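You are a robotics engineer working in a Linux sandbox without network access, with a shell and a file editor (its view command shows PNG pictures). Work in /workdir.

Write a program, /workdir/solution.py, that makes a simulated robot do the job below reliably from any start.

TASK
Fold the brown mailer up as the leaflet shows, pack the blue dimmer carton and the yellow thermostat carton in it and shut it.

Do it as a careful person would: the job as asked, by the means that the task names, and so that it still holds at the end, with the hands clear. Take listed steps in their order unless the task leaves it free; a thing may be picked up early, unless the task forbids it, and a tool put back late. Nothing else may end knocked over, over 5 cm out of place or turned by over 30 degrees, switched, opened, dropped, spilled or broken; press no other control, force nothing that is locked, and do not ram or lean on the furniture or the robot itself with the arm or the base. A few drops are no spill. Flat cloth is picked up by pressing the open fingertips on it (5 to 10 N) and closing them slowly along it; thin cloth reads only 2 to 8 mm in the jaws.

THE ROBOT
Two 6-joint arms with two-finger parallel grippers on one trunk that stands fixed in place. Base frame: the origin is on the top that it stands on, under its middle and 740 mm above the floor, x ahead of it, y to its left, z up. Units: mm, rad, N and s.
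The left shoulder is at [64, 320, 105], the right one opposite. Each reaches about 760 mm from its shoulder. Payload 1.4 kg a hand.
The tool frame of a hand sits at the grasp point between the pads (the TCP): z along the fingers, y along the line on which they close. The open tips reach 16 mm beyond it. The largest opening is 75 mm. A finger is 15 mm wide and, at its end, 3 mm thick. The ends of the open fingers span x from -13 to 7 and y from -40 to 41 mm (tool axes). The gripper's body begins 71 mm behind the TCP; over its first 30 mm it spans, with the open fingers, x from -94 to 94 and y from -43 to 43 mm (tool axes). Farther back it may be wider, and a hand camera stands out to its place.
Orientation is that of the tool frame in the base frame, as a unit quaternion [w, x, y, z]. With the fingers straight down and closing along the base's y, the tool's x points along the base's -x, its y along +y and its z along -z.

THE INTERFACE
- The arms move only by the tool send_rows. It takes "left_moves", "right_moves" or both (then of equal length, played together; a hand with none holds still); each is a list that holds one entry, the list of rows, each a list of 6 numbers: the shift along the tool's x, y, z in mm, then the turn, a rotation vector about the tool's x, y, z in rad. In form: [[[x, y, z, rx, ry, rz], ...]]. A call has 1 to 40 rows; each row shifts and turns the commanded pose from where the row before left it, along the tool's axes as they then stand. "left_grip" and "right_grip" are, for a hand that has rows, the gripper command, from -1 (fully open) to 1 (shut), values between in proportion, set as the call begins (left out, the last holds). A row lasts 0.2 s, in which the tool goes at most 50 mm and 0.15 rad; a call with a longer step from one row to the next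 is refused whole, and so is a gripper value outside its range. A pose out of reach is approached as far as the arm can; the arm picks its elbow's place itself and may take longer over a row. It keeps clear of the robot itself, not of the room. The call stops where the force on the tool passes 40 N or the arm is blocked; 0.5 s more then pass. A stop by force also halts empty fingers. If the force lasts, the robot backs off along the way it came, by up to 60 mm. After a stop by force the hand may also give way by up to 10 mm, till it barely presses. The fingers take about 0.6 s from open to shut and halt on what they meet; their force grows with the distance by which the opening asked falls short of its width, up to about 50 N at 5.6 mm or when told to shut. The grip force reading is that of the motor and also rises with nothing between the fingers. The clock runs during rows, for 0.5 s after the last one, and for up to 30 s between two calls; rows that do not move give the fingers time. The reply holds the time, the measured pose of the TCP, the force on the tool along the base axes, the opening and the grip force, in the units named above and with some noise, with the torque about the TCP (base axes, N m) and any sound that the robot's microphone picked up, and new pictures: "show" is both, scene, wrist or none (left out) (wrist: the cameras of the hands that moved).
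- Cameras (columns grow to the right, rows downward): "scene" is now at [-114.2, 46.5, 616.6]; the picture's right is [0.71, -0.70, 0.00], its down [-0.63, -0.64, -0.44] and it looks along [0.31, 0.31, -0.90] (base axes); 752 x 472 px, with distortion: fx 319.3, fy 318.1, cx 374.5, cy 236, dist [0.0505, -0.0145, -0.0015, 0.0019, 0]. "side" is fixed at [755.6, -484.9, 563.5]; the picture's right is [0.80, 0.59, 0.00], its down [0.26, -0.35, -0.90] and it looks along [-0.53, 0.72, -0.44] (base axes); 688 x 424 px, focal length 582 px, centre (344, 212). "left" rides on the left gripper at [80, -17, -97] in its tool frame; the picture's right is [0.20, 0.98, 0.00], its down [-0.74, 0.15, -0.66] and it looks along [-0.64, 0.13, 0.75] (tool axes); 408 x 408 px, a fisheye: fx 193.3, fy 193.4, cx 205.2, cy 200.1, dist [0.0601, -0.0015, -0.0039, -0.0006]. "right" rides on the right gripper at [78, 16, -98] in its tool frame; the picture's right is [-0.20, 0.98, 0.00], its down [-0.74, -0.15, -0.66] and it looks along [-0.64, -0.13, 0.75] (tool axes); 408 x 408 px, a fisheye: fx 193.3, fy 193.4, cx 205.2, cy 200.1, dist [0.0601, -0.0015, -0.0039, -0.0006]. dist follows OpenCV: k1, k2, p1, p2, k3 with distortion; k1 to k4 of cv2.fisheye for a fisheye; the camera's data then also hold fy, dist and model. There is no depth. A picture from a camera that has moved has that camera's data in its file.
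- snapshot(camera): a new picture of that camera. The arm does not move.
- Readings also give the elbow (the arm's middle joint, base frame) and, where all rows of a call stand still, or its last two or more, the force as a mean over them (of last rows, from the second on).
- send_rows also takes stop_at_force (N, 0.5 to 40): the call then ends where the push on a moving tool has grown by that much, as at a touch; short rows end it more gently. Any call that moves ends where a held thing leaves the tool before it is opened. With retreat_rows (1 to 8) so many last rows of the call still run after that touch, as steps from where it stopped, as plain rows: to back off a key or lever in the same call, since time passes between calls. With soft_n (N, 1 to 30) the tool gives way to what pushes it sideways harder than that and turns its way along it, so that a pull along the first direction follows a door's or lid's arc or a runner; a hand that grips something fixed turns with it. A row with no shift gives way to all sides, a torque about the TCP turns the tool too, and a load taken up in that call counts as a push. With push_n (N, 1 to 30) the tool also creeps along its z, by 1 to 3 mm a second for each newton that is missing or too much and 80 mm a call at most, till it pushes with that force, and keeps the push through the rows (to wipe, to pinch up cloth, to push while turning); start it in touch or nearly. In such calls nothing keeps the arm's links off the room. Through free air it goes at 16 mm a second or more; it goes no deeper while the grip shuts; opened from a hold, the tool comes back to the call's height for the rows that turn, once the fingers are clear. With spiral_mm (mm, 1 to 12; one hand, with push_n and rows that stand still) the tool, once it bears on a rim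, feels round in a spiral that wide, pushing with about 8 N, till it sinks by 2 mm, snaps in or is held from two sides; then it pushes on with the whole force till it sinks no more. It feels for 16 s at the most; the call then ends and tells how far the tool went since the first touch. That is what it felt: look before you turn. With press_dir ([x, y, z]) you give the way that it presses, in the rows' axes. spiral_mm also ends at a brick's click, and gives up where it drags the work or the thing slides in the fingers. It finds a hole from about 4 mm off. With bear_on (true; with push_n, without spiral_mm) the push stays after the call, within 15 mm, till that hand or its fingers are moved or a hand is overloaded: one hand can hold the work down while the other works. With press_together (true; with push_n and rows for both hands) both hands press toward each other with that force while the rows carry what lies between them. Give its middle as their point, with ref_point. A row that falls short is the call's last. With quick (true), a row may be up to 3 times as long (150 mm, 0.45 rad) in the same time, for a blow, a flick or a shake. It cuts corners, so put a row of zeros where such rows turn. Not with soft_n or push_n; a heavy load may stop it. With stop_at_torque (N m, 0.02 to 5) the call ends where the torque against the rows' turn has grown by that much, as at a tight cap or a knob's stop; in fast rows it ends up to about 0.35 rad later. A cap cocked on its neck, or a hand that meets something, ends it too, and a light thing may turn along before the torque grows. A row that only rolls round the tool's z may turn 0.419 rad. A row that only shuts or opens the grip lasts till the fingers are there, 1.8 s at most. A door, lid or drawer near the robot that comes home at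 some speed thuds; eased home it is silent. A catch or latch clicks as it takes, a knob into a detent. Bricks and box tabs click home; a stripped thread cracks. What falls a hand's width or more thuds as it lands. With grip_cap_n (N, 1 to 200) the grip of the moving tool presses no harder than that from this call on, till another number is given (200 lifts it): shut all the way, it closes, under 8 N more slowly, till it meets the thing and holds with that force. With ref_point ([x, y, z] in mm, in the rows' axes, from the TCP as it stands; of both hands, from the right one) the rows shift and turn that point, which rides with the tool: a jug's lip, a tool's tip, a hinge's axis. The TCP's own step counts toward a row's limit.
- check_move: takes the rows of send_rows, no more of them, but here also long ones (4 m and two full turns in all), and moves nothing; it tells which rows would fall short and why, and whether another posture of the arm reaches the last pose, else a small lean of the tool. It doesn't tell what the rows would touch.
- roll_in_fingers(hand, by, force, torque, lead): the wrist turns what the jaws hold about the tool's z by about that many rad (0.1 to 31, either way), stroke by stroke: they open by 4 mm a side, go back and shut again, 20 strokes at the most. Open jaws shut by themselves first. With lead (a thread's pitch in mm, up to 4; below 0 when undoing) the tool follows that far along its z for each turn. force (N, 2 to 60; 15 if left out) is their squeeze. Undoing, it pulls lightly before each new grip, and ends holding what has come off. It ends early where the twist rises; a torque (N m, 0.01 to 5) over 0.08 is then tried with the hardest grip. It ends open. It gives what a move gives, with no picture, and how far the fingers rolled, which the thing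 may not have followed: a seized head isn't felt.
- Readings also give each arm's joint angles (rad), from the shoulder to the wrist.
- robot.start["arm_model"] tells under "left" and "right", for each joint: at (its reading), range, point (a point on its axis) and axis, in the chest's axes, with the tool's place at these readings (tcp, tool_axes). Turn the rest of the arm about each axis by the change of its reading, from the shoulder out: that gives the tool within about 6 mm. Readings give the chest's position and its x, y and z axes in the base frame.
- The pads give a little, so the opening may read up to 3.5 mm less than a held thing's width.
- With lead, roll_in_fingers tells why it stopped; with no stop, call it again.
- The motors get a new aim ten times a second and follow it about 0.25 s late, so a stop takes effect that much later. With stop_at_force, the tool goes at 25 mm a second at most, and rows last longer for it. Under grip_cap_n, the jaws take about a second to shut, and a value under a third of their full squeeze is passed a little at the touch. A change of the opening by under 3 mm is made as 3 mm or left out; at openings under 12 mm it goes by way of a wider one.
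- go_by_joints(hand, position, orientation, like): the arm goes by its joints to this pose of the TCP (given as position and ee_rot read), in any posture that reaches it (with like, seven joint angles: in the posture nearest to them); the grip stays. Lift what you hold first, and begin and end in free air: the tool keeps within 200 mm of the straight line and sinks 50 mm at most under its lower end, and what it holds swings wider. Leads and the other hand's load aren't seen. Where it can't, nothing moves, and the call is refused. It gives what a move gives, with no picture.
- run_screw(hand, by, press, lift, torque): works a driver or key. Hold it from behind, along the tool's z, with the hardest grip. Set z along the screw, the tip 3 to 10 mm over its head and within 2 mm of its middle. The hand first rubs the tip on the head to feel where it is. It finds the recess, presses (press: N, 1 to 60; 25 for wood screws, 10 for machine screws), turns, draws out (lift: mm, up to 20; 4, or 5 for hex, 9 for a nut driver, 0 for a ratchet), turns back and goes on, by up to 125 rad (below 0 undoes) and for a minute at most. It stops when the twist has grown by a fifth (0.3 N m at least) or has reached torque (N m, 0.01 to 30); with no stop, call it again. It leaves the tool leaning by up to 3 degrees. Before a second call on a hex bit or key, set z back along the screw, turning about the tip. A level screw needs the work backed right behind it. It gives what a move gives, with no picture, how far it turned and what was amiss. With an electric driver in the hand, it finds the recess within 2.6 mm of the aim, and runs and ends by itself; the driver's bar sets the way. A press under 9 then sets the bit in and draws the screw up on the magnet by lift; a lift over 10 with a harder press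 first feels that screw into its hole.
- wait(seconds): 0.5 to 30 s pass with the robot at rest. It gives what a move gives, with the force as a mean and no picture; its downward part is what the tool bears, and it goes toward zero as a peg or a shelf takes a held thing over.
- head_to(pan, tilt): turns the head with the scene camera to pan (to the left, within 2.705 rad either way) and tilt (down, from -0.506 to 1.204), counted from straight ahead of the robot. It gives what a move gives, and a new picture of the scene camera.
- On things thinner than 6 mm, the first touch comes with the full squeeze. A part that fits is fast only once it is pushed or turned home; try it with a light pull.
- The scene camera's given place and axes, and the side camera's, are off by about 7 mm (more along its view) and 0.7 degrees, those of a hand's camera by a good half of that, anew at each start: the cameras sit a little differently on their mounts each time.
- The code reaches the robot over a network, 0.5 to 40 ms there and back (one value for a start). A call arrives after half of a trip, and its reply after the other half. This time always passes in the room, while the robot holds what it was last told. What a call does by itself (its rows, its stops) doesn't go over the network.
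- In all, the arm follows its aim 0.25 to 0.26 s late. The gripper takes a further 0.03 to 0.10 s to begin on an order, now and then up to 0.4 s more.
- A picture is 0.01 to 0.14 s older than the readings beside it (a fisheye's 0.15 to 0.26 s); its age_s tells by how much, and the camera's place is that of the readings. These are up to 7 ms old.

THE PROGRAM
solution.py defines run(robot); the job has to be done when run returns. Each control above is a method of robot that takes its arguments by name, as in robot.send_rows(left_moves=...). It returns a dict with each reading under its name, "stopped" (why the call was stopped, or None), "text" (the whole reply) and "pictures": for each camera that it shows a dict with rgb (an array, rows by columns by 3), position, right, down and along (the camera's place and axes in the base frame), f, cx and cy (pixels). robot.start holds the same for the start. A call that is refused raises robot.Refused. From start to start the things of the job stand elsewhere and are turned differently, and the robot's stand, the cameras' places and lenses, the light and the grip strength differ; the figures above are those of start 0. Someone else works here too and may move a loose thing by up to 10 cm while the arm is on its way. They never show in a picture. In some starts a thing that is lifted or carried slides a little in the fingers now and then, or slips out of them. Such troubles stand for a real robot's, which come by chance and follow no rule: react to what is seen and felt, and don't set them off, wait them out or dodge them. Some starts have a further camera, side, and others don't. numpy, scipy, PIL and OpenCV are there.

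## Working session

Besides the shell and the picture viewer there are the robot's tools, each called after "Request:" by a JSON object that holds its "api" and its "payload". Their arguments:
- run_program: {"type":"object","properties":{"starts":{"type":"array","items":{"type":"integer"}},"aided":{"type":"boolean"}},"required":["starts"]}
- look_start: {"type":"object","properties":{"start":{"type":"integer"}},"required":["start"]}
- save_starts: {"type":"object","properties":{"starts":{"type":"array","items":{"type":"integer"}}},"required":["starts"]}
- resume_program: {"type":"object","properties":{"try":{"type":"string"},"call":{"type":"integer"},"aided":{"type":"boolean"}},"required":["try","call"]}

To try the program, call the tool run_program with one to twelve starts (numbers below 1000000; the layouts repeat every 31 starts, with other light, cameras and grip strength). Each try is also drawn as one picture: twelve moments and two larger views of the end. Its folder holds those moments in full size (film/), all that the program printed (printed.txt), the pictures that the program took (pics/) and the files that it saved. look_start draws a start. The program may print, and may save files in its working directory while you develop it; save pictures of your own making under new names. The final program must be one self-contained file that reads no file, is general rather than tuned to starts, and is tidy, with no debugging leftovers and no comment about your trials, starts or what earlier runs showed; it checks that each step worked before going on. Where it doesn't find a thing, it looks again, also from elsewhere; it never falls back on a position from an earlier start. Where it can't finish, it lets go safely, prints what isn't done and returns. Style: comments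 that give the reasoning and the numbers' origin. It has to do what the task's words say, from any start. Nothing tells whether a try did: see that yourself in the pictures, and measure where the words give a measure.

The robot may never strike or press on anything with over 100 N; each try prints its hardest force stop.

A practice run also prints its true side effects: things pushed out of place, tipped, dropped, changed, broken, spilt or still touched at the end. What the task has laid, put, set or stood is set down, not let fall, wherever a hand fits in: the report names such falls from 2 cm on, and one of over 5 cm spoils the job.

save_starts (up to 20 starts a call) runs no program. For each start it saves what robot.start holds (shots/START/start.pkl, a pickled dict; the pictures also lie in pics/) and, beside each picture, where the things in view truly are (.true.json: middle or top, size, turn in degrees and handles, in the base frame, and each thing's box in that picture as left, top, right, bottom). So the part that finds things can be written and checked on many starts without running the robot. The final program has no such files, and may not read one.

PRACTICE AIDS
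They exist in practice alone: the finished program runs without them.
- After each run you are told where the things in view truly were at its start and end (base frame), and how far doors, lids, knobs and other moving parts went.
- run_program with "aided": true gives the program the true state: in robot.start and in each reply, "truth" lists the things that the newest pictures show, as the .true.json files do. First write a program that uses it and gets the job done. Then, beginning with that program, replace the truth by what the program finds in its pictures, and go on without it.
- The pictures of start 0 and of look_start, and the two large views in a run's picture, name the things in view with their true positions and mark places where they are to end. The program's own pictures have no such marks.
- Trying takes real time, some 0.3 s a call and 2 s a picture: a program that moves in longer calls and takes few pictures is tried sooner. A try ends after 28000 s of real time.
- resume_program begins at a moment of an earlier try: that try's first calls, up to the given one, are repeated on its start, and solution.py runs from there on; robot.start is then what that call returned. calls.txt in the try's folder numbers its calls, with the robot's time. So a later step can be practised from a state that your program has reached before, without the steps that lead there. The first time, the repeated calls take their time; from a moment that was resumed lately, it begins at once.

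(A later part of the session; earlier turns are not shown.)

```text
truly, parts that move: brown mailer left inner wall turns from 90 (shut) to 0 (open) degrees: 0 at the start, 0 to 109.1 on the way, 88.9 at the end; brown mailer left wall top turns from 90 (shut) to 0 (open) degrees: 0 at the start, -2.1 to 112 on the way, 91.2 at the end; brown mailer left front ear turns from 90 (shut) to 0 (open) degrees: -0 at the start, -32 to 149.5 on the way, 89.5 at the end; brown mailer left outer wall turns from 90 (shut) to 0 (open) degrees: -0 at the start, -0.1 to 90.4 on the way, 89.6 at the end; brown mailer left back ear turns from 90 (shut) to 0 (open) degrees: 0 at the start, -75.1 to 145.4 on the way, 89.5 at the end; brown mailer front wall turns from 90 (shut) to 0 (open) degrees: 0 at the start, 0 to 148 on the way, 89.9 at the end; brown mailer right front ear turns from 90 (shut) to 0 (open) degrees: -0 at the start, -32 to 152.6 on the way, 89.5 at the end; brown mailer left lid wing turns from 90 (shut) to 0 (open) degrees: 0 at the start, -1.5 to 0.2 on the way, -1.3 at the end
Not done: pack the blue dimmer carton; pack the yellow thermostat carton; fold the wings and the tuck; lower the lid; tuck the lid in; press the lid shut

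start 67: the program ran to its end; ended at 1191 s after 509 calls; force stops 0; side effects: none; picture: runs/094_start67/film.png
truly, at the start (base frame, mm): brown mailer middle [211.0, 176.0, 2.0], turned 97.0 degrees; blue dimmer carton middle [249.0, 595.0, 19.0], turned 123.0 degrees; brown mailer inside top [207.0, 175.0, 3.0], turned 97.0 degrees; yellow thermostat carton middle [173.0, 546.0, 17.0], turned 123.0 degrees; brown mailer right front ear middle [284.0, 302.0, 2.0], turned to -0.0 degrees (shut 90.0, open 0.0); brown mailer front wall middle [300.0, 187.0, 2.0], turned to 0.0 degrees (shut 90.0, open 0.0); brown mailer right outer wall middle [195.0, 300.0, 2.0], turned to -0.0 degrees (shut 90.0, open 0.0); brown mailer right wall top middle [191.0, 335.0, 2.0], turned to 0.0 degrees (shut 90.0, open 0.0); brown mailer right inner wall middle [186.0, 369.0, 2.0], turned to 0.0 degrees (shut 90.0, open 0.0); brown mailer left front ear middle [314.0, 72.0, 2.0], turned to -0.0 degrees (shut 90.0, open 0.0); brown mailer right back ear middle [108.0, 280.0, 2.0], turned to 0.0 degrees (shut 90.0, open 0.0); brown mailer left outer wall middle [226.0, 52.0, 2.0], turned to -0.0 degrees (shut 90.0, open 0.0); brown mailer back wall middle [121.0, 165.0, 2.0], turned to -0.0 degrees (shut 90.0, open 0.0); brown mailer left wall top middle [231.0, 17.0, 2.0], turned to 0.0 degrees (shut 90.0, open 0.0); brown mailer left inner wall middle [235.0, -17.0, 2.0], turned to 0.0 degrees (shut 90.0, open 0.0); order board middle [212.0, 571.0, 4.0], turned 123.0 degrees
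truly, at the end (base frame, mm): brown mailer middle [308.0, -1.0, 2.0], turned -89.0 degrees; blue dimmer carton middle [299.0, -31.0, 14.0], turned 1.0 degrees; brown mailer inside top [312.0, 0.0, 3.0], turned -89.0 degrees; yellow thermostat carton middle [299.0, 34.0, 12.0], turned 2.0 degrees; order board middle [212.0, 572.0, 4.0], turned 123.0 degrees; brown mailer left wall top middle [307.0, 90.0, 65.0], turned to 89.7 degrees (shut 90.0, open 0.0); brown mailer left front ear middle [274.0, 89.0, 32.0], turned to 89.5 degrees (shut 90.0, open 0.0); brown mailer right wall top middle [309.0, -91.0, 64.0], turned to 94.3 degrees (shut 90.0, open 0.0); brown mailer right front ear middle [276.0, -91.0, 32.0], turned to 89.5 degrees (shut 90.0, open 0.0); brown mailer left outer wall middle [307.0, 93.0, 33.0], turned to 89.6 degrees (shut 90.0, open 0.0); brown mailer right outer wall middle [309.0, -94.0, 33.0], turned to 89.6 degrees (shut 90.0, open 0.0); brown mailer left inner wall middle [307.0, 86.0, 34.0], turned to 89.6 degrees (shut 90.0, open 0.0); brown mailer right inner wall middle [309.0, -87.0, 33.0], turned to 85.0 degrees (shut 90.0, open 0.0); brown mailer left back ear middle [339.0, 90.0, 31.0], turned to 89.5 degrees (shut 90.0, open 0.0); brown mailer left lid wing middle [308.0, 77.0, 39.0], turned to 100.8 degrees (shut 90.0, open 0.0); brown mailer right back ear middle [342.0, -90.0, 31.0], turned to 89.5 degrees (shut 90.0, open 0.0)
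truly, parts that move: brown mailer right front ear turns from 90 (shut) to 0 (open) degrees: -0 at the start, -71.7 to 152.6 on the way, 89.5 at the end; brown mailer front wall turns from 90 (shut) to 0 (open) degrees: 0 at the start, 0 to 159.1 on the way, 89.6 at the end; brown mailer right outer wall turns from 90 (shut) to 0 (open) degrees: -0 at the start, -0.1 to 90.4 on the way, 89.6 at the end; brown mailer right wall top turns from 90 (shut) to 0 (open) degrees: 0 at the start, -1.1 to 124.4 on the way, 94.3 at the end; brown mailer right inner wall turns from 90 (shut) to 0 (open) degrees: 0 at the start, 0 to 108.5 on the way, 85 at the end; brown mailer left front ear turns from 90 (shut) to 0 (open) degrees: -0 at the start, -71.7 to 154.5 on the way, 89.5 at the end; brown mailer right back ear turns from 90 (shut) to 0 (open) degrees: 0 at the start, -71.9 to 144.6 on the way, 89.5 at the end; brown mailer left outer wall turns from 90 (shut) to 0 (open) degrees: -0 at the start, -0.1 to 90.3 on the way, 89.6 at the end
The mailer is folded, packed and shut.

start 70: the program ran to its end; ended at 1343 s after 585 calls; force stops 0; side effects: none; picture: runs/094_start70/film.png
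truly, at the start (base frame, mm): brown mailer middle [219.0, 135.0, 2.0], turned 94.0 degrees; blue dimmer carton middle [252.0, 468.0, 19.0], turned 48.0 degrees; brown mailer inside top [215.0, 135.0, 3.0], turned 94.0 degrees; yellow thermostat carton middle [185.0, 528.0, 17.0], turned 48.0 degrees; order board middle [220.0, 497.0, 4.0], turned 48.0 degrees; brown mailer left inner wall middle [233.0, -59.0, 2.0], turned to 0.0 degrees (shut 90.0, open 0.0); brown mailer left wall top middle [230.0, -25.0, 2.0], turned to 0.0 degrees (shut 90.0, open 0.0); brown mailer left front ear middle [316.0, 25.0, 2.0], turned to -0.0 degrees (shut 90.0, open 0.0); brown mailer left outer wall middle [228.0, 10.0, 2.0], turned to -0.0 degrees (shut 90.0, open 0.0); brown mailer right inner wall middle [205.0, 328.0, 2.0], turned to 0.0 degrees (shut 90.0, open 0.0); brown mailer right wall top middle [207.0, 294.0, 2.0], turned to 0.0 degrees (shut 90.0, open 0.0); brown mailer left back ear middle [138.0, 12.0, 2.0], turned to 0.0 degrees (shut 90.0, open 0.0); brown mailer right back ear middle [122.0, 244.0, 2.0], turned to 0.0 degrees (shut 90.0, open 0.0); brown mailer right outer wall middle [210.0, 259.0, 2.0], turned to -0.0 degrees (shut 90.0, open 0.0)
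truly, at the end (base frame, mm): brown mailer middle [343.0, -40.0, 2.0], turned -48.0 degrees; blue dimmer carton middle [367.0, -61.0, 14.0], turned 43.0 degrees; brown mailer inside top [346.0, -37.0, 3.0], turned -48.0 degrees; yellow thermostat carton middle [317.0, -13.0, 12.0], turned 44.0 degrees; order board middle [227.0, 506.0, 4.0], turned 49.0 degrees; brown mailer right front ear middle [380.0, -128.0, 31.0], turned to 89.5 degrees (shut 90.0, open 0.0); brown mailer tuck flap middle [299.0, -80.0, 119.0], turned to 62.9 degrees (shut 90.0, open 0.0); brown mailer front wall middle [300.0, -79.0, 33.0], turned to 90.8 degrees (shut 90.0, open 0.0); brown mailer right lid wing middle [393.0, -98.0, 80.0], turned to 102.6 degrees (shut 90.0, open 0.0); brown mailer right wall top middle [404.0, -106.0, 64.0], turned to 94.4 degrees (shut 90.0, open 0.0); brown mailer right outer wall middle [406.0, -109.0, 33.0], turned to 89.6 degrees (shut 90.0, open 0.0); brown mailer right inner wall middle [401.0, -103.0, 33.0], turned to 84.9 degrees (shut 90.0, open 0.0); brown mailer left back ear middle [306.0, 49.0, 31.0], turned to 89.5 degrees (shut 90.0, open 0.0); brown mailer left wall top middle [282.0, 27.0, 65.0], turned to 82.9 degrees (shut 90.0, open 0.0); brown mailer left outer wall middle [280.0, 30.0, 33.0], turned to 89.6 degrees (shut 90.0, open 0.0); brown mailer right back ear middle [427.0, -84.0, 31.0], turned to 89.5 degrees (shut 90.0, open 0.0)
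truly, parts that move: brown mailer left inner wall turns from 90 (shut) to 0 (open) degrees: 0 at the start, 0 to 111.3 on the way, 96.4 at the end; brown mailer left wall top turns from 90 (shut) to 0 (open) degrees: 0 at the start, -1.3 to 122.5 on the way, 82.9 at the end; brown mailer left front ear turns from 90 (shut) to 0 (open) degrees: -0 at the start, -23.9 to 149.7 on the way, 89.5 at the end; brown mailer left outer wall turns from 90 (shut) to 0 (open) degrees: -0 at the start, -0.1 to 90.3 on the way, 89.6 at the end; brown mailer right inner wall turns from 90 (shut) to 0 (open) degrees: 0 at the start, 0 to 111 on the way, 84.9 at the end; brown mailer right wall top turns from 90 (shut) to 0 (open) degrees: 0 at the start, -1.5 to 128.5 on the way, 94.4 at the end; brown mailer left back ear turns from 90 (shut) to 0 (open) degrees: 0 at the start, -75.1 to 152.3 on the way, 89.5 at the end; brown mailer right back ear turns from 90 (shut) to 0 (open) degrees: 0 at the start, -75.1 to 143.1 on the way, 89.5 at the end
Not done: tuck the lid in; press the lid shut

start 71: the program ran to its end; ended at 1260 s after 529 calls; force stops 0; side effects: none; picture: runs/094_start71/film.png
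truly, at the start (base frame, mm): brown mailer middle [236.0, 184.0, 2.0], turned 98.0 degrees; blue dimmer carton middle [89.0, 546.0, 19.0], turned -162.0 degrees; brown mailer inside top [232.0, 183.0, 3.0], turned 98.0 degrees; yellow thermostat carton middle [116.0, 460.0, 17.0], turned -162.0 degrees; brown mailer right front ear middle [307.0, 312.0, 2.0], turned to -0.0 degrees (shut 90.0, open 0.0); brown mailer front wall middle [326.0, 197.0, 2.0], turned to 0.0 degrees (shut 90.0, open 0.0); brown mailer right outer wall middle [218.0, 307.0, 2.0], turned to -0.0 degrees (shut 90.0, open 0.0); brown mailer right wall top middle [213.0, 342.0, 2.0], turned to 0.0 degrees (shut 90.0, open 0.0); brown mailer right inner wall middle [208.0, 376.0, 2.0], turned to 0.0 degrees (shut 90.0, open 0.0); brown mailer left front ear middle [342.0, 82.0, 2.0], turned to -0.0 degrees (shut 90.0, open 0.0); brown mailer right back ear middle [131.0, 285.0, 2.0], turned to 0.0 degrees (shut 90.0, open 0.0); brown mailer left outer wall middle [255.0, 60.0, 2.0], turned to -0.0 degrees (shut 90.0, open 0.0); brown mailer back wall middle [147.0, 170.0, 2.0], turned to -0.0 degrees (shut 90.0, open 0.0); brown mailer left wall top middle [260.0, 26.0, 2.0], turned to 0.0 degrees (shut 90.0, open 0.0); brown mailer left inner wall middle [265.0, -8.0, 2.0], turned to 0.0 degrees (shut 90.0, open 0.0); brown mailer left back ear middle [165.0, 56.0, 2.0], turned to 0.0 degrees (shut 90.0, open 0.0)
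truly, at the end (base frame, mm): brown mailer middle [320.0, -4.0, 2.0], turned -92.0 degrees; brown mailer inside top [324.0, -4.0, 3.0], turned -92.0 degrees; yellow thermostat carton middle [325.0, 30.0, 12.0], turned 177.0 degrees; order board middle [103.0, 515.0, 4.0], turned -162.0 degrees; brown mailer right wall top middle [317.0, -94.0, 64.0], turned to 93.7 degrees (shut 90.0, open 0.0); brown mailer right front ear middle [284.0, -92.0, 32.0], turned to 89.5 degrees (shut 90.0, open 0.0); brown mailer right outer wall middle [317.0, -97.0, 33.0], turned to 89.6 degrees (shut 90.0, open 0.0); brown mailer left front ear middle [291.0, 88.0, 32.0], turned to 89.5 degrees (shut 90.0, open 0.0); brown mailer right inner wall middle [317.0, -90.0, 33.0], turned to 85.6 degrees (shut 90.0, open 0.0); brown mailer left wall top middle [324.0, 87.0, 65.0], turned to 85.4 degrees (shut 90.0, open 0.0); brown mailer left outer wall middle [324.0, 90.0, 33.0], turned to 89.6 degrees (shut 90.0, open 0.0); brown mailer right lid wing middle [318.0, -80.0, 39.0], turned to 103.1 degrees (shut 90.0, open 0.0); brown mailer left inner wall middle [324.0, 83.0, 34.0], turned to 94.0 degrees (shut 90.0, open 0.0); brown mailer left lid wing middle [324.0, 74.0, 39.0], turned to 100.9 degrees (shut 90.0, open 0.0); brown mailer left back ear middle [356.0, 85.0, 31.0], turned to 89.5 degrees (shut 90.0, open 0.0); brown mailer front wall middle [261.0, -1.0, 33.0], turned to 89.3 degrees (shut 90.0, open 0.0)
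truly, parts that move: brown mailer right front ear turns from 90 (shut) to 0 (open) degrees: -0 at the start, -72.8 to 148.7 on the way, 89.5 at the end; brown mailer front wall turns from 90 (shut) to 0 (open) degrees: 0 at the start, 0 to 159.5 on the way, 89.3 at the end; brown mailer right outer wall turns from 90 (shut) to 0 (open) degrees: -0 at the start, -0.3 to 90.4 on the way, 89.6 at the end; brown mailer right wall top turns from 90 (shut) to 0 (open) degrees: 0 at the start, -1.2 to 123.2 on the way, 93.7 at the end; brown mailer right inner wall turns from 90 (shut) to 0 (open) degrees: 0 at the start, 0 to 108.4 on the way, 85.6 at the end; brown mailer left front ear turns from 90 (shut) to 0 (open) degrees: -0 at the start, -70.5 to 153.4 on the way, 89.5 at the end; brown mailer right back ear turns from 90 (shut) to 0 (open) degrees: 0 at the start, -71.8 to 143 on the way, 89.5 at the end; brown mailer left outer wall turns from 90 (shut) to 0 (open) degrees: -0 at the start, -0.1 to 90.3 on the way, 89.6 at the end
The mailer is folded, packed and shut.

start 73: the program ran to its end; ended at 1285 s after 547 calls; force stops 0; side effects: none; picture: runs/094_start73/film.png
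truly, at the start (base frame, mm): brown mailer middle [239.0, 215.0, 2.0], turned 95.0 degrees; blue dimmer carton middle [122.0, 601.0, 19.0], turned 165.0 degrees; brown mailer inside top [235.0, 215.0, 3.0], turned 95.0 degrees; yellow thermostat carton middle [98.0, 514.0, 17.0], turned 165.0 degrees; brown mailer right front ear middle [318.0, 338.0, 2.0], turned to -0.0 degrees (shut 90.0, open 0.0); brown mailer front wall middle [329.0, 223.0, 2.0], turned to 0.0 degrees (shut 90.0, open 0.0); brown mailer right outer wall middle [228.0, 340.0, 2.0], turned to -0.0 degrees (shut 90.0, open 0.0); brown mailer right wall top middle [225.0, 374.0, 2.0], turned to 0.0 degrees (shut 90.0, open 0.0); brown mailer left front ear middle [338.0, 107.0, 2.0], turned to -0.0 degrees (shut 90.0, open 0.0); brown mailer right inner wall middle [222.0, 408.0, 2.0], turned to 0.0 degrees (shut 90.0, open 0.0); brown mailer left outer wall middle [249.0, 90.0, 2.0], turned to -0.0 degrees (shut 90.0, open 0.0); brown mailer right back ear middle [140.0, 323.0, 2.0], turned to 0.0 degrees (shut 90.0, open 0.0); brown mailer back wall middle [148.0, 207.0, 2.0], turned to -0.0 degrees (shut 90.0, open 0.0); brown mailer left wall top middle [252.0, 56.0, 2.0], turned to 0.0 degrees (shut 90.0, open 0.0); brown mailer left inner wall middle [255.0, 22.0, 2.0], turned to 0.0 degrees (shut 90.0, open 0.0); brown mailer left back ear middle [160.0, 92.0, 2.0], turned to 0.0 degrees (shut 90.0, open 0.0)
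truly, at the end (base frame, mm): brown mailer middle [300.0, -46.0, 2.0], turned -54.0 degrees; blue dimmer carton middle [308.0, -75.0, 14.0], turned 35.0 degrees; brown mailer inside top [303.0, -44.0, 3.0], turned -54.0 degrees; yellow thermostat carton middle [273.0, -18.0, 12.0], turned 36.0 degrees; order board middle [110.0, 559.0, 4.0], turned 165.0 degrees; brown mailer right front ear middle [327.0, -138.0, 31.0], turned to 89.5 degrees (shut 90.0, open 0.0); brown mailer right wall top middle [353.0, -119.0, 65.0], turned to 81.7 degrees (shut 90.0, open 0.0); brown mailer right lid wing middle [343.0, -110.0, 82.0], turned to 102.7 degrees (shut 90.0, open 0.0); brown mailer right outer wall middle [355.0, -122.0, 33.0], turned to 89.6 degrees (shut 90.0, open 0.0); brown mailer tuck flap middle [254.0, -80.0, 120.0], turned to 68.6 degrees (shut 90.0, open 0.0); brown mailer right inner wall middle [351.0, -116.0, 35.0], turned to 97.6 degrees (shut 90.0, open 0.0); brown mailer front wall middle [252.0, -81.0, 33.0], turned to 90.6 degrees (shut 90.0, open 0.0); brown mailer right back ear middle [379.0, -100.0, 31.0], turned to 89.5 degrees (shut 90.0, open 0.0); brown mailer lid middle [310.0, -39.0, 99.0], turned to 51.3 degrees (shut 90.0, open 0.0); brown mailer left back ear middle [273.0, 46.0, 31.0], turned to 89.5 degrees (shut 90.0, open 0.0); brown mailer left wall top middle [247.0, 27.0, 65.0], turned to 88.1 degrees (shut 90.0, open 0.0)
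truly, parts that move: brown mailer right front ear turns from 90 (shut) to 0 (open) degrees: -0 at the start, -71.9 to 155.6 on the way, 89.5 at the end; brown mailer front wall turns from 90 (shut) to 0 (open) degrees: 0 at the start, 0 to 159.2 on the way, 90.6 at the end; brown mailer right outer wall turns from 90 (shut) to 0 (open) degrees: -0 at the start, -0.1 to 90.4 on the way, 89.6 at the end; brown mailer right wall top turns from 90 (shut) to 0 (open) degrees: 0 at the start, -3.1 to 111.6 on the way, 81.7 at the end; brown mailer left front ear turns from 90 (shut) to 0 (open) degrees: -0 at the start, -70.4 to 152.2 on the way, 89.5 at the end; brown mailer right inner wall turns from 90 (shut) to 0 (open) degrees: 0 at the start, -0.5 to 110 on the way, 97.6 at the end; brown mailer left outer wall turns from 90 (shut) to 0 (open) degrees: -0 at the start, -1.7 to 90.4 on the way, 89.6 at the end; brown mailer right back ear turns from 90 (shut) to 0 (open) degrees: 0 at the start, -74.4 to 143.3 on the way, 89.5 at the end
Not done: tuck the lid in; press the lid shut

start 76: the program ran to its end; ended at 1393 s after 589 calls; force stops 0; side effects: none; picture: runs/094_start76/film.png
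truly, at the start (base frame, mm): brown mailer middle [229.0, 222.0, 2.0], turned 94.0 degrees; blue dimmer carton middle [-5.0, 542.0, 19.0], turned -92.0 degrees; brown mailer inside top [225.0, 222.0, 3.0], turned 94.0 degrees; yellow thermostat carton middle [84.0, 539.0, 17.0], turned -92.0 degrees; brown mailer right front ear middle [309.0, 344.0, 2.0], turned to -0.0 degrees (shut 90.0, open 0.0); brown mailer front wall middle [319.0, 228.0, 2.0], turned to 0.0 degrees (shut 90.0, open 0.0); brown mailer right outer wall middle [220.0, 347.0, 2.0], turned to -0.0 degrees (shut 90.0, open 0.0); brown mailer left front ear middle [326.0, 113.0, 2.0], turned to -0.0 degrees (shut 90.0, open 0.0); brown mailer right wall top middle [217.0, 381.0, 2.0], turned to 0.0 degrees (shut 90.0, open 0.0); brown mailer right inner wall middle [215.0, 416.0, 2.0], turned to 0.0 degrees (shut 90.0, open 0.0); brown mailer left outer wall middle [238.0, 97.0, 2.0], turned to -0.0 degrees (shut 90.0, open 0.0); brown mailer right back ear middle [131.0, 331.0, 2.0], turned to 0.0 degrees (shut 90.0, open 0.0); brown mailer back wall middle [138.0, 215.0, 2.0], turned to -0.0 degrees (shut 90.0, open 0.0); brown mailer left wall top middle [240.0, 63.0, 2.0], turned to 0.0 degrees (shut 90.0, open 0.0); brown mailer left inner wall middle [243.0, 28.0, 2.0], turned to 0.0 degrees (shut 90.0, open 0.0); brown mailer left back ear middle [148.0, 100.0, 2.0], turned to 0.0 degrees (shut 90.0, open 0.0)
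truly, at the end (base frame, mm): brown mailer middle [255.0, 18.0, 2.0], turned -89.0 degrees; blue dimmer carton middle [253.0, -11.0, 14.0], turned 179.0 degrees; brown mailer inside top [259.0, 18.0, 3.0], turned -89.0 degrees; yellow thermostat carton middle [260.0, 55.0, 12.0], turned -179.0 degrees; order board middle [34.0, 560.0, 4.0], turned -94.0 degrees; brown mailer left wall top middle [254.0, 108.0, 65.0], turned to 83.0 degrees (shut 90.0, open 0.0); brown mailer left outer wall middle [254.0, 112.0, 33.0], turned to 89.6 degrees (shut 90.0, open 0.0); brown mailer left front ear middle [221.0, 108.0, 32.0], turned to 89.5 degrees (shut 90.0, open 0.0); brown mailer left inner wall middle [254.0, 105.0, 34.0], turned to 96.3 degrees (shut 90.0, open 0.0); brown mailer left back ear middle [286.0, 109.0, 31.0], turned to 89.5 degrees (shut 90.0, open 0.0); brown mailer left lid wing middle [255.0, 96.0, 39.0], turned to 100.9 degrees (shut 90.0, open 0.0); brown mailer right wall top middle [256.0, -72.0, 65.0], turned to 85.0 degrees (shut 90.0, open 0.0); brown mailer right outer wall middle [256.0, -75.0, 33.0], turned to 89.6 degrees (shut 90.0, open 0.0); brown mailer right front ear middle [223.0, -72.0, 32.0], turned to 89.5 degrees (shut 90.0, open 0.0); brown mailer right inner wall middle [256.0, -68.0, 34.0], turned to 94.3 degrees (shut 90.0, open 0.0); brown mailer right back ear middle [288.0, -72.0, 31.0], turned to 89.5 degrees (shut 90.0, open 0.0)
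truly, parts that move: brown mailer right front ear turns from 90 (shut) to 0 (open) degrees: -0 at the start, -72.1 to 155.7 on the way, 89.5 at the end; brown mailer front wall turns from 90 (shut) to 0 (open) degrees: 0 at the start, 0 to 159.2 on the way, 89.4 at the end; brown mailer right outer wall turns from 90 (shut) to 0 (open) degrees: -0 at the start, -0.1 to 90.4 on the way, 89.6 at the end; brown mailer left front ear turns from 90 (shut) to 0 (open) degrees: -0 at the start, -71.7 to 153.1 on the way, 89.5 at the end; brown mailer right wall top turns from 90 (shut) to 0 (open) degrees: 0 at the start, -3.1 to 114.4 on the way, 85 at the end; brown mailer right inner wall turns from 90 (shut) to 0 (open) degrees: 0 at the start, -0.5 to 111.1 on the way, 94.3 at the end; brown mailer left outer wall turns from 90 (shut) to 0 (open) degrees: -0 at the start, -1.5 to 90.4 on the way, 89.6 at the end; brown mailer right back ear turns from 90 (shut) to 0 (open) degrees: 0 at the start, -71.1 to 143.7 on the way, 89.5 at the end
The mailer is folded, packed and shut.

start 77: the program ran to its end; ended at 662 s after 264 calls; force stops 0; side effects: pressed on wally- with the arm or base; picture: runs/094_start77/film.png
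truly, at the start (base frame, mm): brown mailer middle [178.0, -177.0, 2.0], turned 59.0 degrees; blue dimmer carton middle [385.0, 104.0, 19.0], turned -125.0 degrees; brown mailer inside top [175.0, -175.0, 3.0], turned 59.0 degrees; yellow thermostat carton middle [458.0, 52.0, 17.0], turned -125.0 degrees; order board middle [420.0, 79.0, 4.0], turned -125.0 degrees; brown mailer front wall middle [255.0, -224.0, 2.0], turned to 0.0 degrees (shut 90.0, open 0.0); brown mailer right front ear middle [315.0, -125.0, 2.0], turned to -0.0 degrees (shut 90.0, open 0.0); brown mailer left front ear middle [194.0, -323.0, 2.0], turned to -0.0 degrees (shut 90.0, open 0.0); brown mailer right inner wall middle [279.0, -12.0, 2.0], turned to 0.0 degrees (shut 90.0, open 0.0); brown mailer right outer wall middle [243.0, -71.0, 2.0], turned to -0.0 degrees (shut 90.0, open 0.0); brown mailer left outer wall middle [113.0, -284.0, 2.0], turned to -0.0 degrees (shut 90.0, open 0.0); brown mailer right wall top middle [261.0, -41.0, 2.0], turned to 0.0 degrees (shut 90.0, open 0.0); brown mailer left wall top middle [95.0, -314.0, 2.0], turned to 0.0 degrees (shut 90.0, open 0.0); brown mailer left inner wall middle [77.0, -343.0, 2.0], turned to 0.0 degrees (shut 90.0, open 0.0); brown mailer back wall middle [101.0, -130.0, 2.0], turned to -0.0 degrees (shut 90.0, open 0.0); brown mailer right back ear middle [163.0, -32.0, 2.0], turned to 0.0 degrees (shut 90.0, open 0.0)
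truly, at the end (base frame, mm): brown mailer middle [258.0, -64.0, 2.0], turned -71.0 degrees; blue dimmer carton middle [385.0, 104.0, 19.0], turned -125.0 degrees; brown mailer inside top [262.0, -62.0, 3.0], turned -71.0 degrees; yellow thermostat carton middle [438.0, 85.0, 17.0], turned -125.0 degrees; brown mailer right inner wall middle [322.0, -247.0, 2.0], turned to 0.1 degrees (shut 90.0, open 0.0); brown mailer right front ear middle [222.0, -196.0, 29.0], turned to -30.4 degrees (shut 90.0, open 0.0); brown mailer right wall top middle [311.0, -215.0, 2.0], turned to 0.0 degrees (shut 90.0, open 0.0); brown mailer right outer wall middle [300.0, -182.0, 2.0], turned to 0.1 degrees (shut 90.0, open 0.0); brown mailer right lid wing middle [368.0, -137.0, 121.0], turned to -3.1 degrees (shut 90.0, open 0.0); brown mailer right back ear middle [369.0, -144.0, 29.0], turned to -33.6 degrees (shut 90.0, open 0.0); brown mailer left inner wall middle [194.0, 120.0, 2.0], turned to 0.1 degrees (shut 90.0, open 0.0); brown mailer front wall middle [197.0, -85.0, 32.0], turned to 79.5 degrees (shut 90.0, open 0.0); brown mailer left wall top middle [206.0, 87.0, 2.0], turned to -0.1 degrees (shut 90.0, open 0.0); brown mailer left lid wing middle [298.0, 61.0, 121.0], turned to 0.2 degrees (shut 90.0, open 0.0); brown mailer left back ear middle [289.0, 68.0, 30.0], turned to -19.0 degrees (shut 90.0, open 0.0); brown mailer left outer wall middle [217.0, 54.0, 2.0], turned to 0.1 degrees (shut 90.0, open 0.0)
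truly, parts that move: brown mailer front wall turns from 90 (shut) to 0 (open) degrees: 0 at the start, 0 to 158.6 on the way, 79.5 at the end; brown mailer right front ear turns from 90 (shut) to 0 (open) degrees: -0 at the start, -69.7 to 0.1 on the way, -30.4 at the end; brown mailer left front ear turns from 90 (shut) to 0 (open) degrees: -0 at the start, -69.4 to 144.4 on the way, 81.9 at the end; brown mailer right inner wall turns from 90 (shut) to 0 (open) degrees: 0 at the start, 0 to 0.1 on the way, 0.1 at the end; brown mailer right outer wall turns from 90 (shut) to 0 (open) degrees: -0 at the start, -0 to 2.9 on the way, 0.1 at the end; brown mailer left outer wall turns from 90 (shut) to 0 (open) degrees: -0 at the start, -0 to 2.7 on the way, 0.1 at the end; brown mailer right wall top turns from 90 (shut) to 0 (open) degrees: 0 at the start, -0.1 to 0 on the way, 0 at the end; brown mailer left wall top turns from 90 (shut) to 0 (open) degrees: 0 at the start, -0.1 to 0.3 on the way, -0.1 at the end
Not done: fold the left ears in; fold the right ears in; crease the left side wall; crease the right side wall; roll the left side wall over; roll the right side wall over; pack the blue dimmer carton; pack the yellow thermostat carton; fold the wings and the tuck; lower the lid; tuck the lid in; press the lid shut

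start 84: the program ran to its end; ended at 784 s after 314 calls; force stops 1, the hardest at 40 N; side effects: none; picture: runs/094_start84/film.png
truly, at the start (base frame, mm): brown mailer middle [154.0, 117.0, 2.0], turned -105.0 degrees; blue dimmer carton middle [244.0, -169.0, 19.0], turned -150.0 degrees; brown mailer inside top [158.0, 116.0, 3.0], turned -105.0 degrees; yellow thermostat carton middle [290.0, -246.0, 17.0], turned -150.0 degrees; brown mailer left lid wing middle [355.0, 173.0, 2.0], turned to 0.0 degrees (shut 90.0, open 0.0); order board middle [266.0, -206.0, 4.0], turned -150.0 degrees; brown mailer left back ear middle [270.0, 207.0, 2.0], turned to 0.0 degrees (shut 90.0, open 0.0); brown mailer left inner wall middle [204.0, 305.0, 2.0], turned to 0.0 degrees (shut 90.0, open 0.0); brown mailer left wall top middle [195.0, 272.0, 2.0], turned to 0.0 degrees (shut 90.0, open 0.0); mailer leaflet middle [569.0, 110.0, 133.0], turned -108.0 degrees; brown mailer left outer wall middle [186.0, 238.0, 2.0], turned to -0.0 degrees (shut 90.0, open 0.0); brown mailer lid middle [327.0, 71.0, 2.0], turned to -0.0 degrees (shut 90.0, open 0.0); brown mailer tuck flap middle [409.0, 49.0, 2.0], turned to -0.0 degrees (shut 90.0, open 0.0); brown mailer back wall middle [241.0, 94.0, 2.0], turned to -0.0 degrees (shut 90.0, open 0.0); brown mailer right lid wing middle [301.0, -31.0, 2.0], turned to 0.0 degrees (shut 90.0, open 0.0); brown mailer left front ear middle [97.0, 253.0, 2.0], turned to -0.0 degrees (shut 90.0, open 0.0)
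truly, at the end (base frame, mm): brown mailer middle [269.0, 198.0, 2.0], turned -100.0 degrees; blue dimmer carton middle [244.0, -169.0, 19.0], turned -150.0 degrees; brown mailer inside top [273.0, 197.0, 3.0], turned -100.0 degrees; yellow thermostat carton middle [290.0, -246.0, 17.0], turned -150.0 degrees; brown mailer left front ear middle [211.0, 321.0, 29.0], turned to -34.6 degrees (shut 90.0, open 0.0); brown mailer left inner wall middle [302.0, 389.0, 2.0], turned to -0.0 degrees (shut 90.0, open 0.0); brown mailer left wall top middle [296.0, 355.0, 2.0], turned to -0.1 degrees (shut 90.0, open 0.0); brown mailer left outer wall middle [290.0, 321.0, 2.0], turned to 0.1 degrees (shut 90.0, open 0.0); order board middle [266.0, -206.0, 4.0], turned -150.0 degrees; brown mailer left lid wing middle [366.0, 288.0, 121.0], turned to 0.2 degrees (shut 90.0, open 0.0); brown mailer left back ear middle [365.0, 295.0, 29.0], turned to -30.9 degrees (shut 90.0, open 0.0); brown mailer front wall middle [206.0, 209.0, 32.0], turned to 80.9 degrees (shut 90.0, open 0.0); brown mailer lid middle [348.0, 184.0, 120.0], turned to -0.0 degrees (shut 90.0, open 0.0); brown mailer back wall middle [333.0, 187.0, 33.0], turned to 79.7 degrees (shut 90.0, open 0.0); brown mailer tuck flap middle [364.0, 181.0, 204.0], turned to -1.1 degrees (shut 90.0, open 0.0); brown mailer right front ear middle [172.0, 102.0, 29.0], turned to -35.8 degrees (shut 90.0, open 0.0)
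truly, parts that move: brown mailer left lid wing turns from 90 (shut) to 0 (open) degrees: 0 at the start, 0 to 0.2 on the way, 0.2 at the end; brown mailer left back ear turns from 90 (shut) to 0 (open) degrees: 0 at the start, -69.3 to 0.2 on the way, -30.9 at the end; brown mailer left inner wall turns from 90 (shut) to 0 (open) degrees: 0 at the start, 0 to 0 on the way, -0 at the end; brown mailer left wall top turns from 90 (shut) to 0 (open) degrees: 0 at the start, -0.1 to 0 on the way, -0.1 at the end; brown mailer left outer wall turns from 90 (shut) to 0 (open) degrees: -0 at the start, -0 to 3.2 on the way, 0.1 at the end; brown mailer lid turns from 90 (shut) to 0 (open) degrees: -0 at the start, -10.2 to 9 on the way, -0 at the end; brown mailer tuck flap turns from 90 (shut) to 0 (open) degrees: -0 at the start, -2.8 to 2.9 on the way, -1.1 at the end; brown mailer back wall turns from 90 (shut) to 0 (open) degrees: -0 at the start, -0 to 160.2 on the way, 79.7 at the end
Not done: fold the left ears in; crease the right side wall; crease the left side wall; roll the right side wall over; roll the left side wall over; pack the blue dimmer carton; pack the yellow thermostat carton; fold the wings and the tuck; lower the lid; tuck the lid in; press the lid shut

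start 85: the program ran to its end; ended at 1291 s after 538 calls; force stops 0; side effects: none; picture: runs/094_start85/film.png
truly, at the start (base frame, mm): brown mailer middle [261.0, -120.0, 2.0], turned 70.0 degrees; blue dimmer carton middle [240.0, 269.0, 19.0], turned 167.0 degrees; brown mailer inside top [257.0, -119.0, 3.0], turned 70.0 degrees; yellow thermostat carton middle [220.0, 181.0, 17.0], turned 167.0 degrees; brown mailer left front ear middle [306.0, -259.0, 2.0], turned to -0.0 degrees (shut 90.0, open 0.0); brown mailer front wall middle [346.0, -150.0, 2.0], turned to 0.0 degrees (shut 90.0, open 0.0); order board middle [231.0, 227.0, 4.0], turned 167.0 degrees; brown mailer left outer wall middle [219.0, -238.0, 2.0], turned to -0.0 degrees (shut 90.0, open 0.0); brown mailer left wall top middle [207.0, -271.0, 2.0], turned to 0.0 degrees (shut 90.0, open 0.0); brown mailer left inner wall middle [196.0, -303.0, 2.0], turned to 0.0 degrees (shut 90.0, open 0.0); brown mailer right inner wall middle [325.0, 63.0, 2.0], turned to 0.0 degrees (shut 90.0, open 0.0); brown mailer right front ear middle [383.0, -40.0, 2.0], turned to -0.0 degrees (shut 90.0, open 0.0); brown mailer right wall top middle [314.0, 31.0, 2.0], turned to 0.0 degrees (shut 90.0, open 0.0); brown mailer left back ear middle [138.0, -200.0, 2.0], turned to 0.0 degrees (shut 90.0, open 0.0); brown mailer back wall middle [175.0, -90.0, 2.0], turned to -0.0 degrees (shut 90.0, open 0.0); brown mailer right outer wall middle [302.0, -2.0, 2.0], turned to -0.0 degrees (shut 90.0, open 0.0)
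truly, at the end (base frame, mm): brown mailer middle [298.0, 7.0, 2.0], turned -89.0 degrees; blue dimmer carton middle [295.0, -24.0, 14.0], turned -180.0 degrees; brown mailer inside top [302.0, 7.0, 3.0], turned -89.0 degrees; yellow thermostat carton middle [304.0, 42.0, 12.0], turned 179.0 degrees; order board middle [236.0, 220.0, 4.0], turned 168.0 degrees; brown mailer left wall top middle [298.0, 97.0, 65.0], turned to 82.3 degrees (shut 90.0, open 0.0); brown mailer left front ear middle [265.0, 97.0, 32.0], turned to 89.5 degrees (shut 90.0, open 0.0); brown mailer left outer wall middle [297.0, 101.0, 33.0], turned to 89.6 degrees (shut 90.0, open 0.0); brown mailer left inner wall middle [298.0, 94.0, 34.0], turned to 97.0 degrees (shut 90.0, open 0.0); brown mailer right wall top middle [299.0, -83.0, 64.0], turned to 94.4 degrees (shut 90.0, open 0.0); brown mailer right front ear middle [266.0, -83.0, 32.0], turned to 89.5 degrees (shut 90.0, open 0.0); brown mailer left back ear middle [330.0, 98.0, 31.0], turned to 89.5 degrees (shut 90.0, open 0.0); brown mailer right outer wall middle [299.0, -86.0, 33.0], turned to 89.6 degrees (shut 90.0, open 0.0); brown mailer left lid wing middle [298.0, 85.0, 39.0], turned to 100.8 degrees (shut 90.0, open 0.0); brown mailer right inner wall middle [299.0, -79.0, 33.0], turned to 85.0 degrees (shut 90.0, open 0.0); brown mailer right back ear middle [331.0, -83.0, 31.0], turned to 89.5 degrees (shut 90.0, open 0.0)
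truly, parts that move: brown mailer left front ear turns from 90 (shut) to 0 (open) degrees: -0 at the start, -66.6 to 153.9 on the way, 89.5 at the end; brown mailer front wall turns from 90 (shut) to 0 (open) degrees: 0 at the start, 0 to 157.5 on the way, 89.5 at the end; brown mailer left outer wall turns from 90 (shut) to 0 (open) degrees: -0 at the start, -0.4 to 90.4 on the way, 89.6 at the end; brown mailer left wall top turns from 90 (shut) to 0 (open) degrees: 0 at the start, -1.1 to 106.4 on the way, 82.3 at the end; brown mailer left inner wall turns from 90 (shut) to 0 (open) degrees: 0 at the start, 0 to 110.2 on the way, 97 at the end; brown mailer right inner wall turns from 90 (shut) to 0 (open) degrees: 0 at the start, 0 to 108.1 on the way, 85 at the end; brown mailer right front ear turns from 90 (shut) to 0 (open) degrees: -0 at the start, -66.6 to 153.4 on the way, 89.5 at the end; brown mailer right wall top turns from 90 (shut) to 0 (open) degrees: 0 at the start, -1.1 to 127 on the way, 94.4 at the end
The mailer is folded, packed and shut.

start 87: the program ran to its end; ended at 1287 s after 540 calls; force stops 0; side effects: none; picture: runs/094_start87/film.png
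truly, at the start (base frame, mm): brown mailer middle [231.0, 165.0, 2.0], turned 88.0 degrees; blue dimmer carton middle [104.0, 461.0, 19.0], turned 91.0 degrees; brown mailer inside top [227.0, 165.0, 3.0], turned 88.0 degrees; yellow thermostat carton middle [14.0, 459.0, 17.0], turned 91.0 degrees; brown mailer right front ear middle [324.0, 278.0, 2.0], turned to -0.0 degrees (shut 90.0, open 0.0); brown mailer front wall middle [322.0, 162.0, 2.0], turned to 0.0 degrees (shut 90.0, open 0.0); brown mailer right outer wall middle [236.0, 290.0, 2.0], turned to -0.0 degrees (shut 90.0, open 0.0); brown mailer right wall top middle [237.0, 325.0, 2.0], turned to 0.0 degrees (shut 90.0, open 0.0); brown mailer right inner wall middle [238.0, 359.0, 2.0], turned to 0.0 degrees (shut 90.0, open 0.0); brown mailer right back ear middle [146.0, 284.0, 2.0], turned to 0.0 degrees (shut 90.0, open 0.0); brown mailer left front ear middle [317.0, 46.0, 2.0], turned to -0.0 degrees (shut 90.0, open 0.0); brown mailer back wall middle [141.0, 168.0, 2.0], turned to -0.0 degrees (shut 90.0, open 0.0); brown mailer left outer wall middle [227.0, 40.0, 2.0], turned to -0.0 degrees (shut 90.0, open 0.0); brown mailer left inner wall middle [225.0, -29.0, 2.0], turned to 0.0 degrees (shut 90.0, open 0.0); brown mailer left wall top middle [226.0, 5.0, 2.0], turned to 0.0 degrees (shut 90.0, open 0.0); brown mailer right lid wing middle [55.0, 276.0, 2.0], turned to 0.0 degrees (shut 90.0, open 0.0)
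truly, at the end (base frame, mm): brown mailer middle [259.0, 15.0, 2.0], turned -92.0 degrees; blue dimmer carton middle [254.0, -12.0, 14.0], turned -2.0 degrees; brown mailer inside top [263.0, 15.0, 3.0], turned -92.0 degrees; yellow thermostat carton middle [258.0, 51.0, 12.0], turned -3.0 degrees; order board middle [61.0, 460.0, 4.0], turned 91.0 degrees; brown mailer left wall top middle [262.0, 105.0, 65.0], turned to 83.6 degrees (shut 90.0, open 0.0); brown mailer left outer wall middle [262.0, 109.0, 33.0], turned to 89.6 degrees (shut 90.0, open 0.0); brown mailer left front ear middle [229.0, 106.0, 32.0], turned to 89.5 degrees (shut 90.0, open 0.0); brown mailer left inner wall middle [262.0, 101.0, 34.0], turned to 95.7 degrees (shut 90.0, open 0.0); brown mailer left back ear middle [294.0, 104.0, 31.0], turned to 89.5 degrees (shut 90.0, open 0.0); brown mailer left lid wing middle [262.0, 93.0, 39.0], turned to 100.9 degrees (shut 90.0, open 0.0); brown mailer right wall top middle [256.0, -75.0, 65.0], turned to 81.8 degrees (shut 90.0, open 0.0); brown mailer right outer wall middle [256.0, -78.0, 33.0], turned to 89.6 degrees (shut 90.0, open 0.0); brown mailer right front ear middle [223.0, -74.0, 32.0], turned to 89.5 degrees (shut 90.0, open 0.0); brown mailer right inner wall middle [257.0, -71.0, 35.0], turned to 97.4 degrees (shut 90.0, open 0.0); brown mailer right back ear middle [289.0, -76.0, 31.0], turned to 89.5 degrees (shut 90.0, open 0.0)
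truly, parts that move: brown mailer right front ear turns from 90 (shut) to 0 (open) degrees: -0 at the start, -71 to 151.2 on the way, 89.5 at the end; brown mailer front wall turns from 90 (shut) to 0 (open) degrees: 0 at the start, 0 to 159 on the way, 89.3 at the end; brown mailer right outer wall turns from 90 (shut) to 0 (open) degrees: -0 at the start, -1.9 to 89.9 on the way, 89.6 at the end; brown mailer right wall top turns from 90 (shut) to 0 (open) degrees: 0 at the start, -1.2 to 124.4 on the way, 81.8 at the end; brown mailer right inner wall turns from 90 (shut) to 0 (open) degrees: 0 at the start, 0 to 109 on the way, 97.4 at the end; brown mailer right back ear turns from 90 (shut) to 0 (open) degrees: 0 at the start, -74.4 to 146.7 on the way, 89.5 at the end; brown mailer left front ear turns from 90 (shut) to 0 (open) degrees: -0 at the start, -71.3 to 154.4 on the way, 89.5 at the end; brown mailer back wall turns from 90 (shut) to 0 (open) degrees: -0 at the start, -0 to 161.6 on the way, 91 at the end
The mailer is folded, packed and shut.
```

```bash
cd /workdir; for s in 65; do echo "#### $s"; cut -c1-170 runs/094_start$s/out.txt | grep -v "^   [0-9]* t[0-9]* seen\|^survey\|plan.*here [0-9.]* cpu\|^[0-9]*       " ; done
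```

```text
#### 65
wall 05:12:14
   plan raise the back wall: here inf -> [315. -35. 186.] 0.47 cpu6
== 58 t122 raise the back wall #1
96 t216 seen [315. -41.] -174 d0.000 s1.00 e[ 6.6 -1.1] -0.0 f28 b92 be+-35 be--16(-37)
== 96 t216 raise the front wall #1
116 t282 seen [315. -42.] -175 d0.000 s1.00 e[ 6.4 -0.9] -0.6 f87 b91 fe+-15 be+-36 fe--14 be--20(-37)
   plan fold the left ears in: here inf -> [325. -60. -90.] 0.48 cpu26
125 t312 seen [326. -55.] -90 d0.007 s1.00 e[ 6.  -0.3] -0.2 f85 b90 fe+-14 be+-38 fe--14 be--39
134 t336 seen [297. -78.] -90 d0.000 s1.00 e[ 6.9 -1.1] -0.4 f82 b90 fe+-14 be+-38 fe--12 be--38
== 134 t336 fold the left ears in #1
166 t401 seen [298. -80.] -92 d0.000 s1.00 e[ 5.4 -1.6] -0.0 f71 b82 fe+-14 be+-39 fe-84 be-81
   plan fold the right ears in: here inf -> [ 340.    0. -110.] 0.58 cpu46
175 t427 seen [339.   1.] -111 d0.007 s1.00 e[6.2 1.6] -0.9 f68 b79 t8 fe+-11 be+-35 fe-89(84) be-90(81)
== 175 t427 fold the right ears in #1
208 t494 seen [339.  -1.] -110 d0.003 s1.00 e[ 6.4 -0.4] -0.4 f71 b71 fe+83 be+82 fe-87 be-85(81)
   plan crease the left side wall: here 1.51 -> [340. -80. -90.] 0.53 cpu60
217 t520 seen [341. -83.] -91 d0.007 s1.00 e[ 5.5 -2. ] -0.5 f69 b72 fe+90(85) be+85 fe-86 be-82
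== 217 t520 crease the left side wall #1
250 t598 seen [341. -85.] -90 d0.006 s1.00 e[ 5.4 -2.5] 0.7 f69 b74 fe+92(85) be+86(81) fe-88 be-82 o-16 t-44(62) i-39(24)
   plan crease the right side wall: here 0.54 -> [295.   0. -90.] 0.30 cpu73
259 t624 seen [293.  -0.] -90 d0.003 s1.00 e[ 4.1 -2.2] -0.1 f68 b73 fe+89 be+85 fe-89(84) be-82 o-18(14) t-43(62) i-41(24)
== 259 t624 crease the right side wall #1
296 t707 seen [292.  -1.] -91 d0.004 s1.00 e[ 4.3 -0.9] -0.6 f69 b72 fe+89 be+85 o+22(16) t+42(72) i+38(11) fe-86 be-84 o-18(14) t-46(62) i-39(24)
== 296 t707 right the long walls #1
310 t750 seen [295.   0.] -92 d0.010 s1.00 e[7.4 0.4] -1.6 f84 b83 fe+87 be+83 o+17 t+44(72) i+39(11) fe-88(83) be-84 o-2(9) t-49(62) i-45(24)
   plan roll the left side wall over: here 1.29 -> [340. -20. -90.] 0.42 cpu93
319 t773 seen [340. -23.] -90 d0.006 s1.00 e[ 7.1 -1.1] -0.5 f80 b83 fe+89 be+86(82) o+9(14) t+50(72) i+41(11) fe-89(83) be-85 o-5 t-49(62) i-44(24)
== 319 t773 roll the left side wall over #1
  !! call 336 roll the left side wall over: stopped in row 3 (left hand): the held thing left the tool; the commanded pose is now the measured one
358 t851 seen [342. -41.] -90 d0.008 s1.00 e[ 6.7 -1.2] -0.0 f84 b86 fe+93(85) be+86(82) o+9(14) t+47(72) i+43(11) fe-84(90) be-85 o-92 t-90(70) i-88
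   plan roll the left side wall over: here 0.46 -> [295.   0. -90.] 0.30 cpu106
367 t873 seen [300.   0.] -92 d0.008 s1.00 e[7.3 0.3] -1.2 f80 b85 fe+86 be+85 o+15 t+46(72) i+38(11) fe-86 be-85 o-93 t-91(70) i-88(109)
== 367 t873 roll the left side wall over #2
  ~~ call 381 roll the left side wall over: heard: click, click
391 t926 seen [303.  -1.] -92 d0.011 s1.00 e[ 7.  -0.5] -1.0 f86 b89 fe+87 be+85 o+15(11) t+46(72) i+36(11) L[-1]
== 391 t926 roll the right side wall over #1
  !! call 404 roll the right side wall over: stopped in row 3 (right hand): the held thing left the tool; the commanded pose is now the measured one
  ~~ call 416 roll the right side wall over: heard: click, click
426 t996 seen [304.   4.] -92 d0.011 s1.00 e[ 6.7 -0.4] -0.9 f87 b89 w+-6(-1) L[-1, 1]
== 426 t996 pack the blue dimmer carton #1
   carton blue [179.5 261.9] 2 foot8 w50.0 vs head [ -2.9  20.4 -11.6] [ 2.5 23.9]
  !! call 430 pack the blue dimmer carton: right hand out of reach, approached as far as the arm can: row 1 (row 1: the arm would meet the other arm; short by 11.0 mm and
  !! call 431 pack the blue dimmer carton: right hand out of reach, approached as far as the arm can: row 1 (row 1: the arm would meet the other arm; short by 11.0 mm and
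  !! call 432 pack the blue dimmer carton: right hand out of reach, approached as far as the arm can: row 1 (row 1: the arm would meet the other arm; short by 14.0 mm and
  !! call 433 pack the blue dimmer carton: right hand out of reach, approached as far as the arm can: row 1 (row 1: the arm would meet the other arm; short by 20.0 mm and
## a hand fell short of its way
439 t1027 seen [304.   4.] -92 d0.011 s1.00 e[ 6.7 -0.1] -1.1 f86 b88 w+-7(-1) L[-1, 1]
== 439 t1027 pack the blue dimmer carton #2
  !! call 441 pack the blue dimmer carton: right hand out of reach, approached as far as the arm can: row 36 (row 36: the arm would meet the other arm; short by 3.0 mm an
   carton blue [188.9 264.2] 3 foot8 w50.0 vs head [ 6.3 23.7  1.1] [11.9 26.2]
  !! call 444 pack the blue dimmer carton: right hand out of reach, approached as far as the arm can: row 3 (row 3: the arm would meet the other arm; short by 6.0 mm and 
  !! call 446 pack the blue dimmer carton: right hand out of reach, approached as far as the arm can: row 1 (row 1: the arm would meet the other arm; short by 7.0 mm and 
  !! call 448 pack the blue dimmer carton: right hand out of reach, approached as far as the arm can: row 1 (row 1: the arm would meet the other arm; short by 20.0 mm and
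## a hand fell short of its way
455 t1061 seen [304.   4.] -92 d0.010 s1.00 e[ 7.3 -0.1] -1.1 f86 b88 L[-1, 1]
   plan pack the blue dimmer carton: here 0.74 -> [265.   0. -90.] 0.38 cpu130
464 t1081 seen [266.  -1.] -91 d0.000 s1.00 e[ 7.1 -1.6] -0.5 f86 b89 L[-1, 1]
== 464 t1081 pack the blue dimmer carton #3
   carton blue [180.8 265.5] 5 foot8 w50.0 vs head [-1.2 23.9 -9.2] [ 3.8 27.5]
  !! call 469 pack the blue dimmer carton: right hand out of reach, approached as far as the arm can: row 1 (row 1: the arm would meet the other arm; short by 12.0 mm and
  !! call 470 pack the blue dimmer carton: right hand out of reach, approached as far as the arm can: row 1 (row 1: the arm would meet the other arm; short by 12.0 mm and
  !! call 471 pack the blue dimmer carton: right hand out of reach, approached as far as the arm can: row 1 (row 1: the arm would meet the other arm; short by 12.0 mm and
  !! call 472 pack the blue dimmer carton: right hand out of reach, approached as far as the arm can: row 1 (row 1: the arm would meet the other arm; short by 19.0 mm and
## a hand fell short of its way
478 t1114 seen [266.  -1.] -90 d0.000 s1.00 e[ 6.9 -1.7] -0.4 f86 b89 L[-1, 1]
   plan pack the blue dimmer carton: here 0.75 -> [295.   0. -80.] 0.38 cpu139
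487 t1134 seen [290.  -0.] -81 d0.004 s1.00 e[ 7. -1.] -0.3 f86 b89 L[-1, 1]
== 487 t1134 pack the blue dimmer carton #4
  !! call 489 pack the blue dimmer carton: right hand out of reach, approached as far as the arm can: row 36 (row 36: the arm would meet the other arm; short by 7.0 mm an
   carton blue [187.1 259.3] 3 foot8 w50.0 vs head [ 6.4 15.9 -2.5] [10.1 21.3]
  !! call 492 pack the blue dimmer carton: right hand out of reach, approached as far as the arm can: row 3 (row 3: the arm would meet the other arm; short by 9.0 mm and 
  !! call 494 pack the blue dimmer carton: right hand out of reach, approached as far as the arm can: row 1 (row 1: the arm would meet the other arm; short by 8.0 mm and 
  !! call 496 pack the blue dimmer carton: right hand out of reach, approached as far as the arm can: row 1 (row 1: the arm would meet the other arm; short by 20.0 mm and
## a hand fell short of its way
502 t1167 seen [290.   0.] -81 d0.005 s1.00 e[ 7.1 -0.9] -0.4 f86 b89 L[-1, 1]
   plan pack the blue dimmer carton: here 0.81 -> [265. -40. -90.] 0.42 cpu147
511 t1188 seen [266. -38.] -90 d0.000 s1.00 e[ 7.  -1.2] -0.7 f87 b89 L[-1, 1]
== 511 t1188 pack the blue dimmer carton #5
  !! call 513 pack the blue dimmer carton: right hand out of reach, approached as far as the arm can: row 39 (row 39: the arm would meet the other arm; short by 7.0 mm an
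  !! call 518 pack the blue dimmer carton: right hand out of reach, approached as far as the arm can: row 35 (row 35: the arm would meet the other arm; short by 5.0 mm an
   carton blue [184.6 262. ] -3 foot8 w50.0 vs head [  2.3  20.5 -16.7] [ 7.6 24. ]
  !! call 521 pack the blue dimmer carton: right hand out of reach, approached as far as the arm can: row 3 (row 3: the arm would meet the other arm; short by 5.0 mm and 
   carton blue [187.1 265.6] 2 foot8 w50.0 vs head [2.6 3.7 5.9] [10.1 27.6]
  !! call 524 pack the blue dimmer carton: right hand out of reach, approached as far as the arm can: row 2 (row 2: the arm would meet the other arm; short by 10.0 mm and
  !! call 525 pack the blue dimmer carton: right hand out of reach, approached as far as the arm can: row 1 (row 1: the arm would meet the other arm; short by 11.0 mm and
  !! call 526 pack the blue dimmer carton: right hand out of reach, approached as far as the arm can: row 1 (row 1: the arm would meet the other arm; short by 20.0 mm and
## a hand fell short of its way
532 t1238 seen [266. -38.] -90 d0.000 s1.00 e[ 7.2 -1. ] -0.7 f87 b89 L[-1, 1]
## could not pack the blue dimmer carton
## Not done: pack the blue dimmer carton; pack the yellow thermostat carton; fold the wings and the tuck; lower the lid; tuck the lid in; press the lid shut
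calls 532 t 1237.8 cpu 154 05:45:33
```

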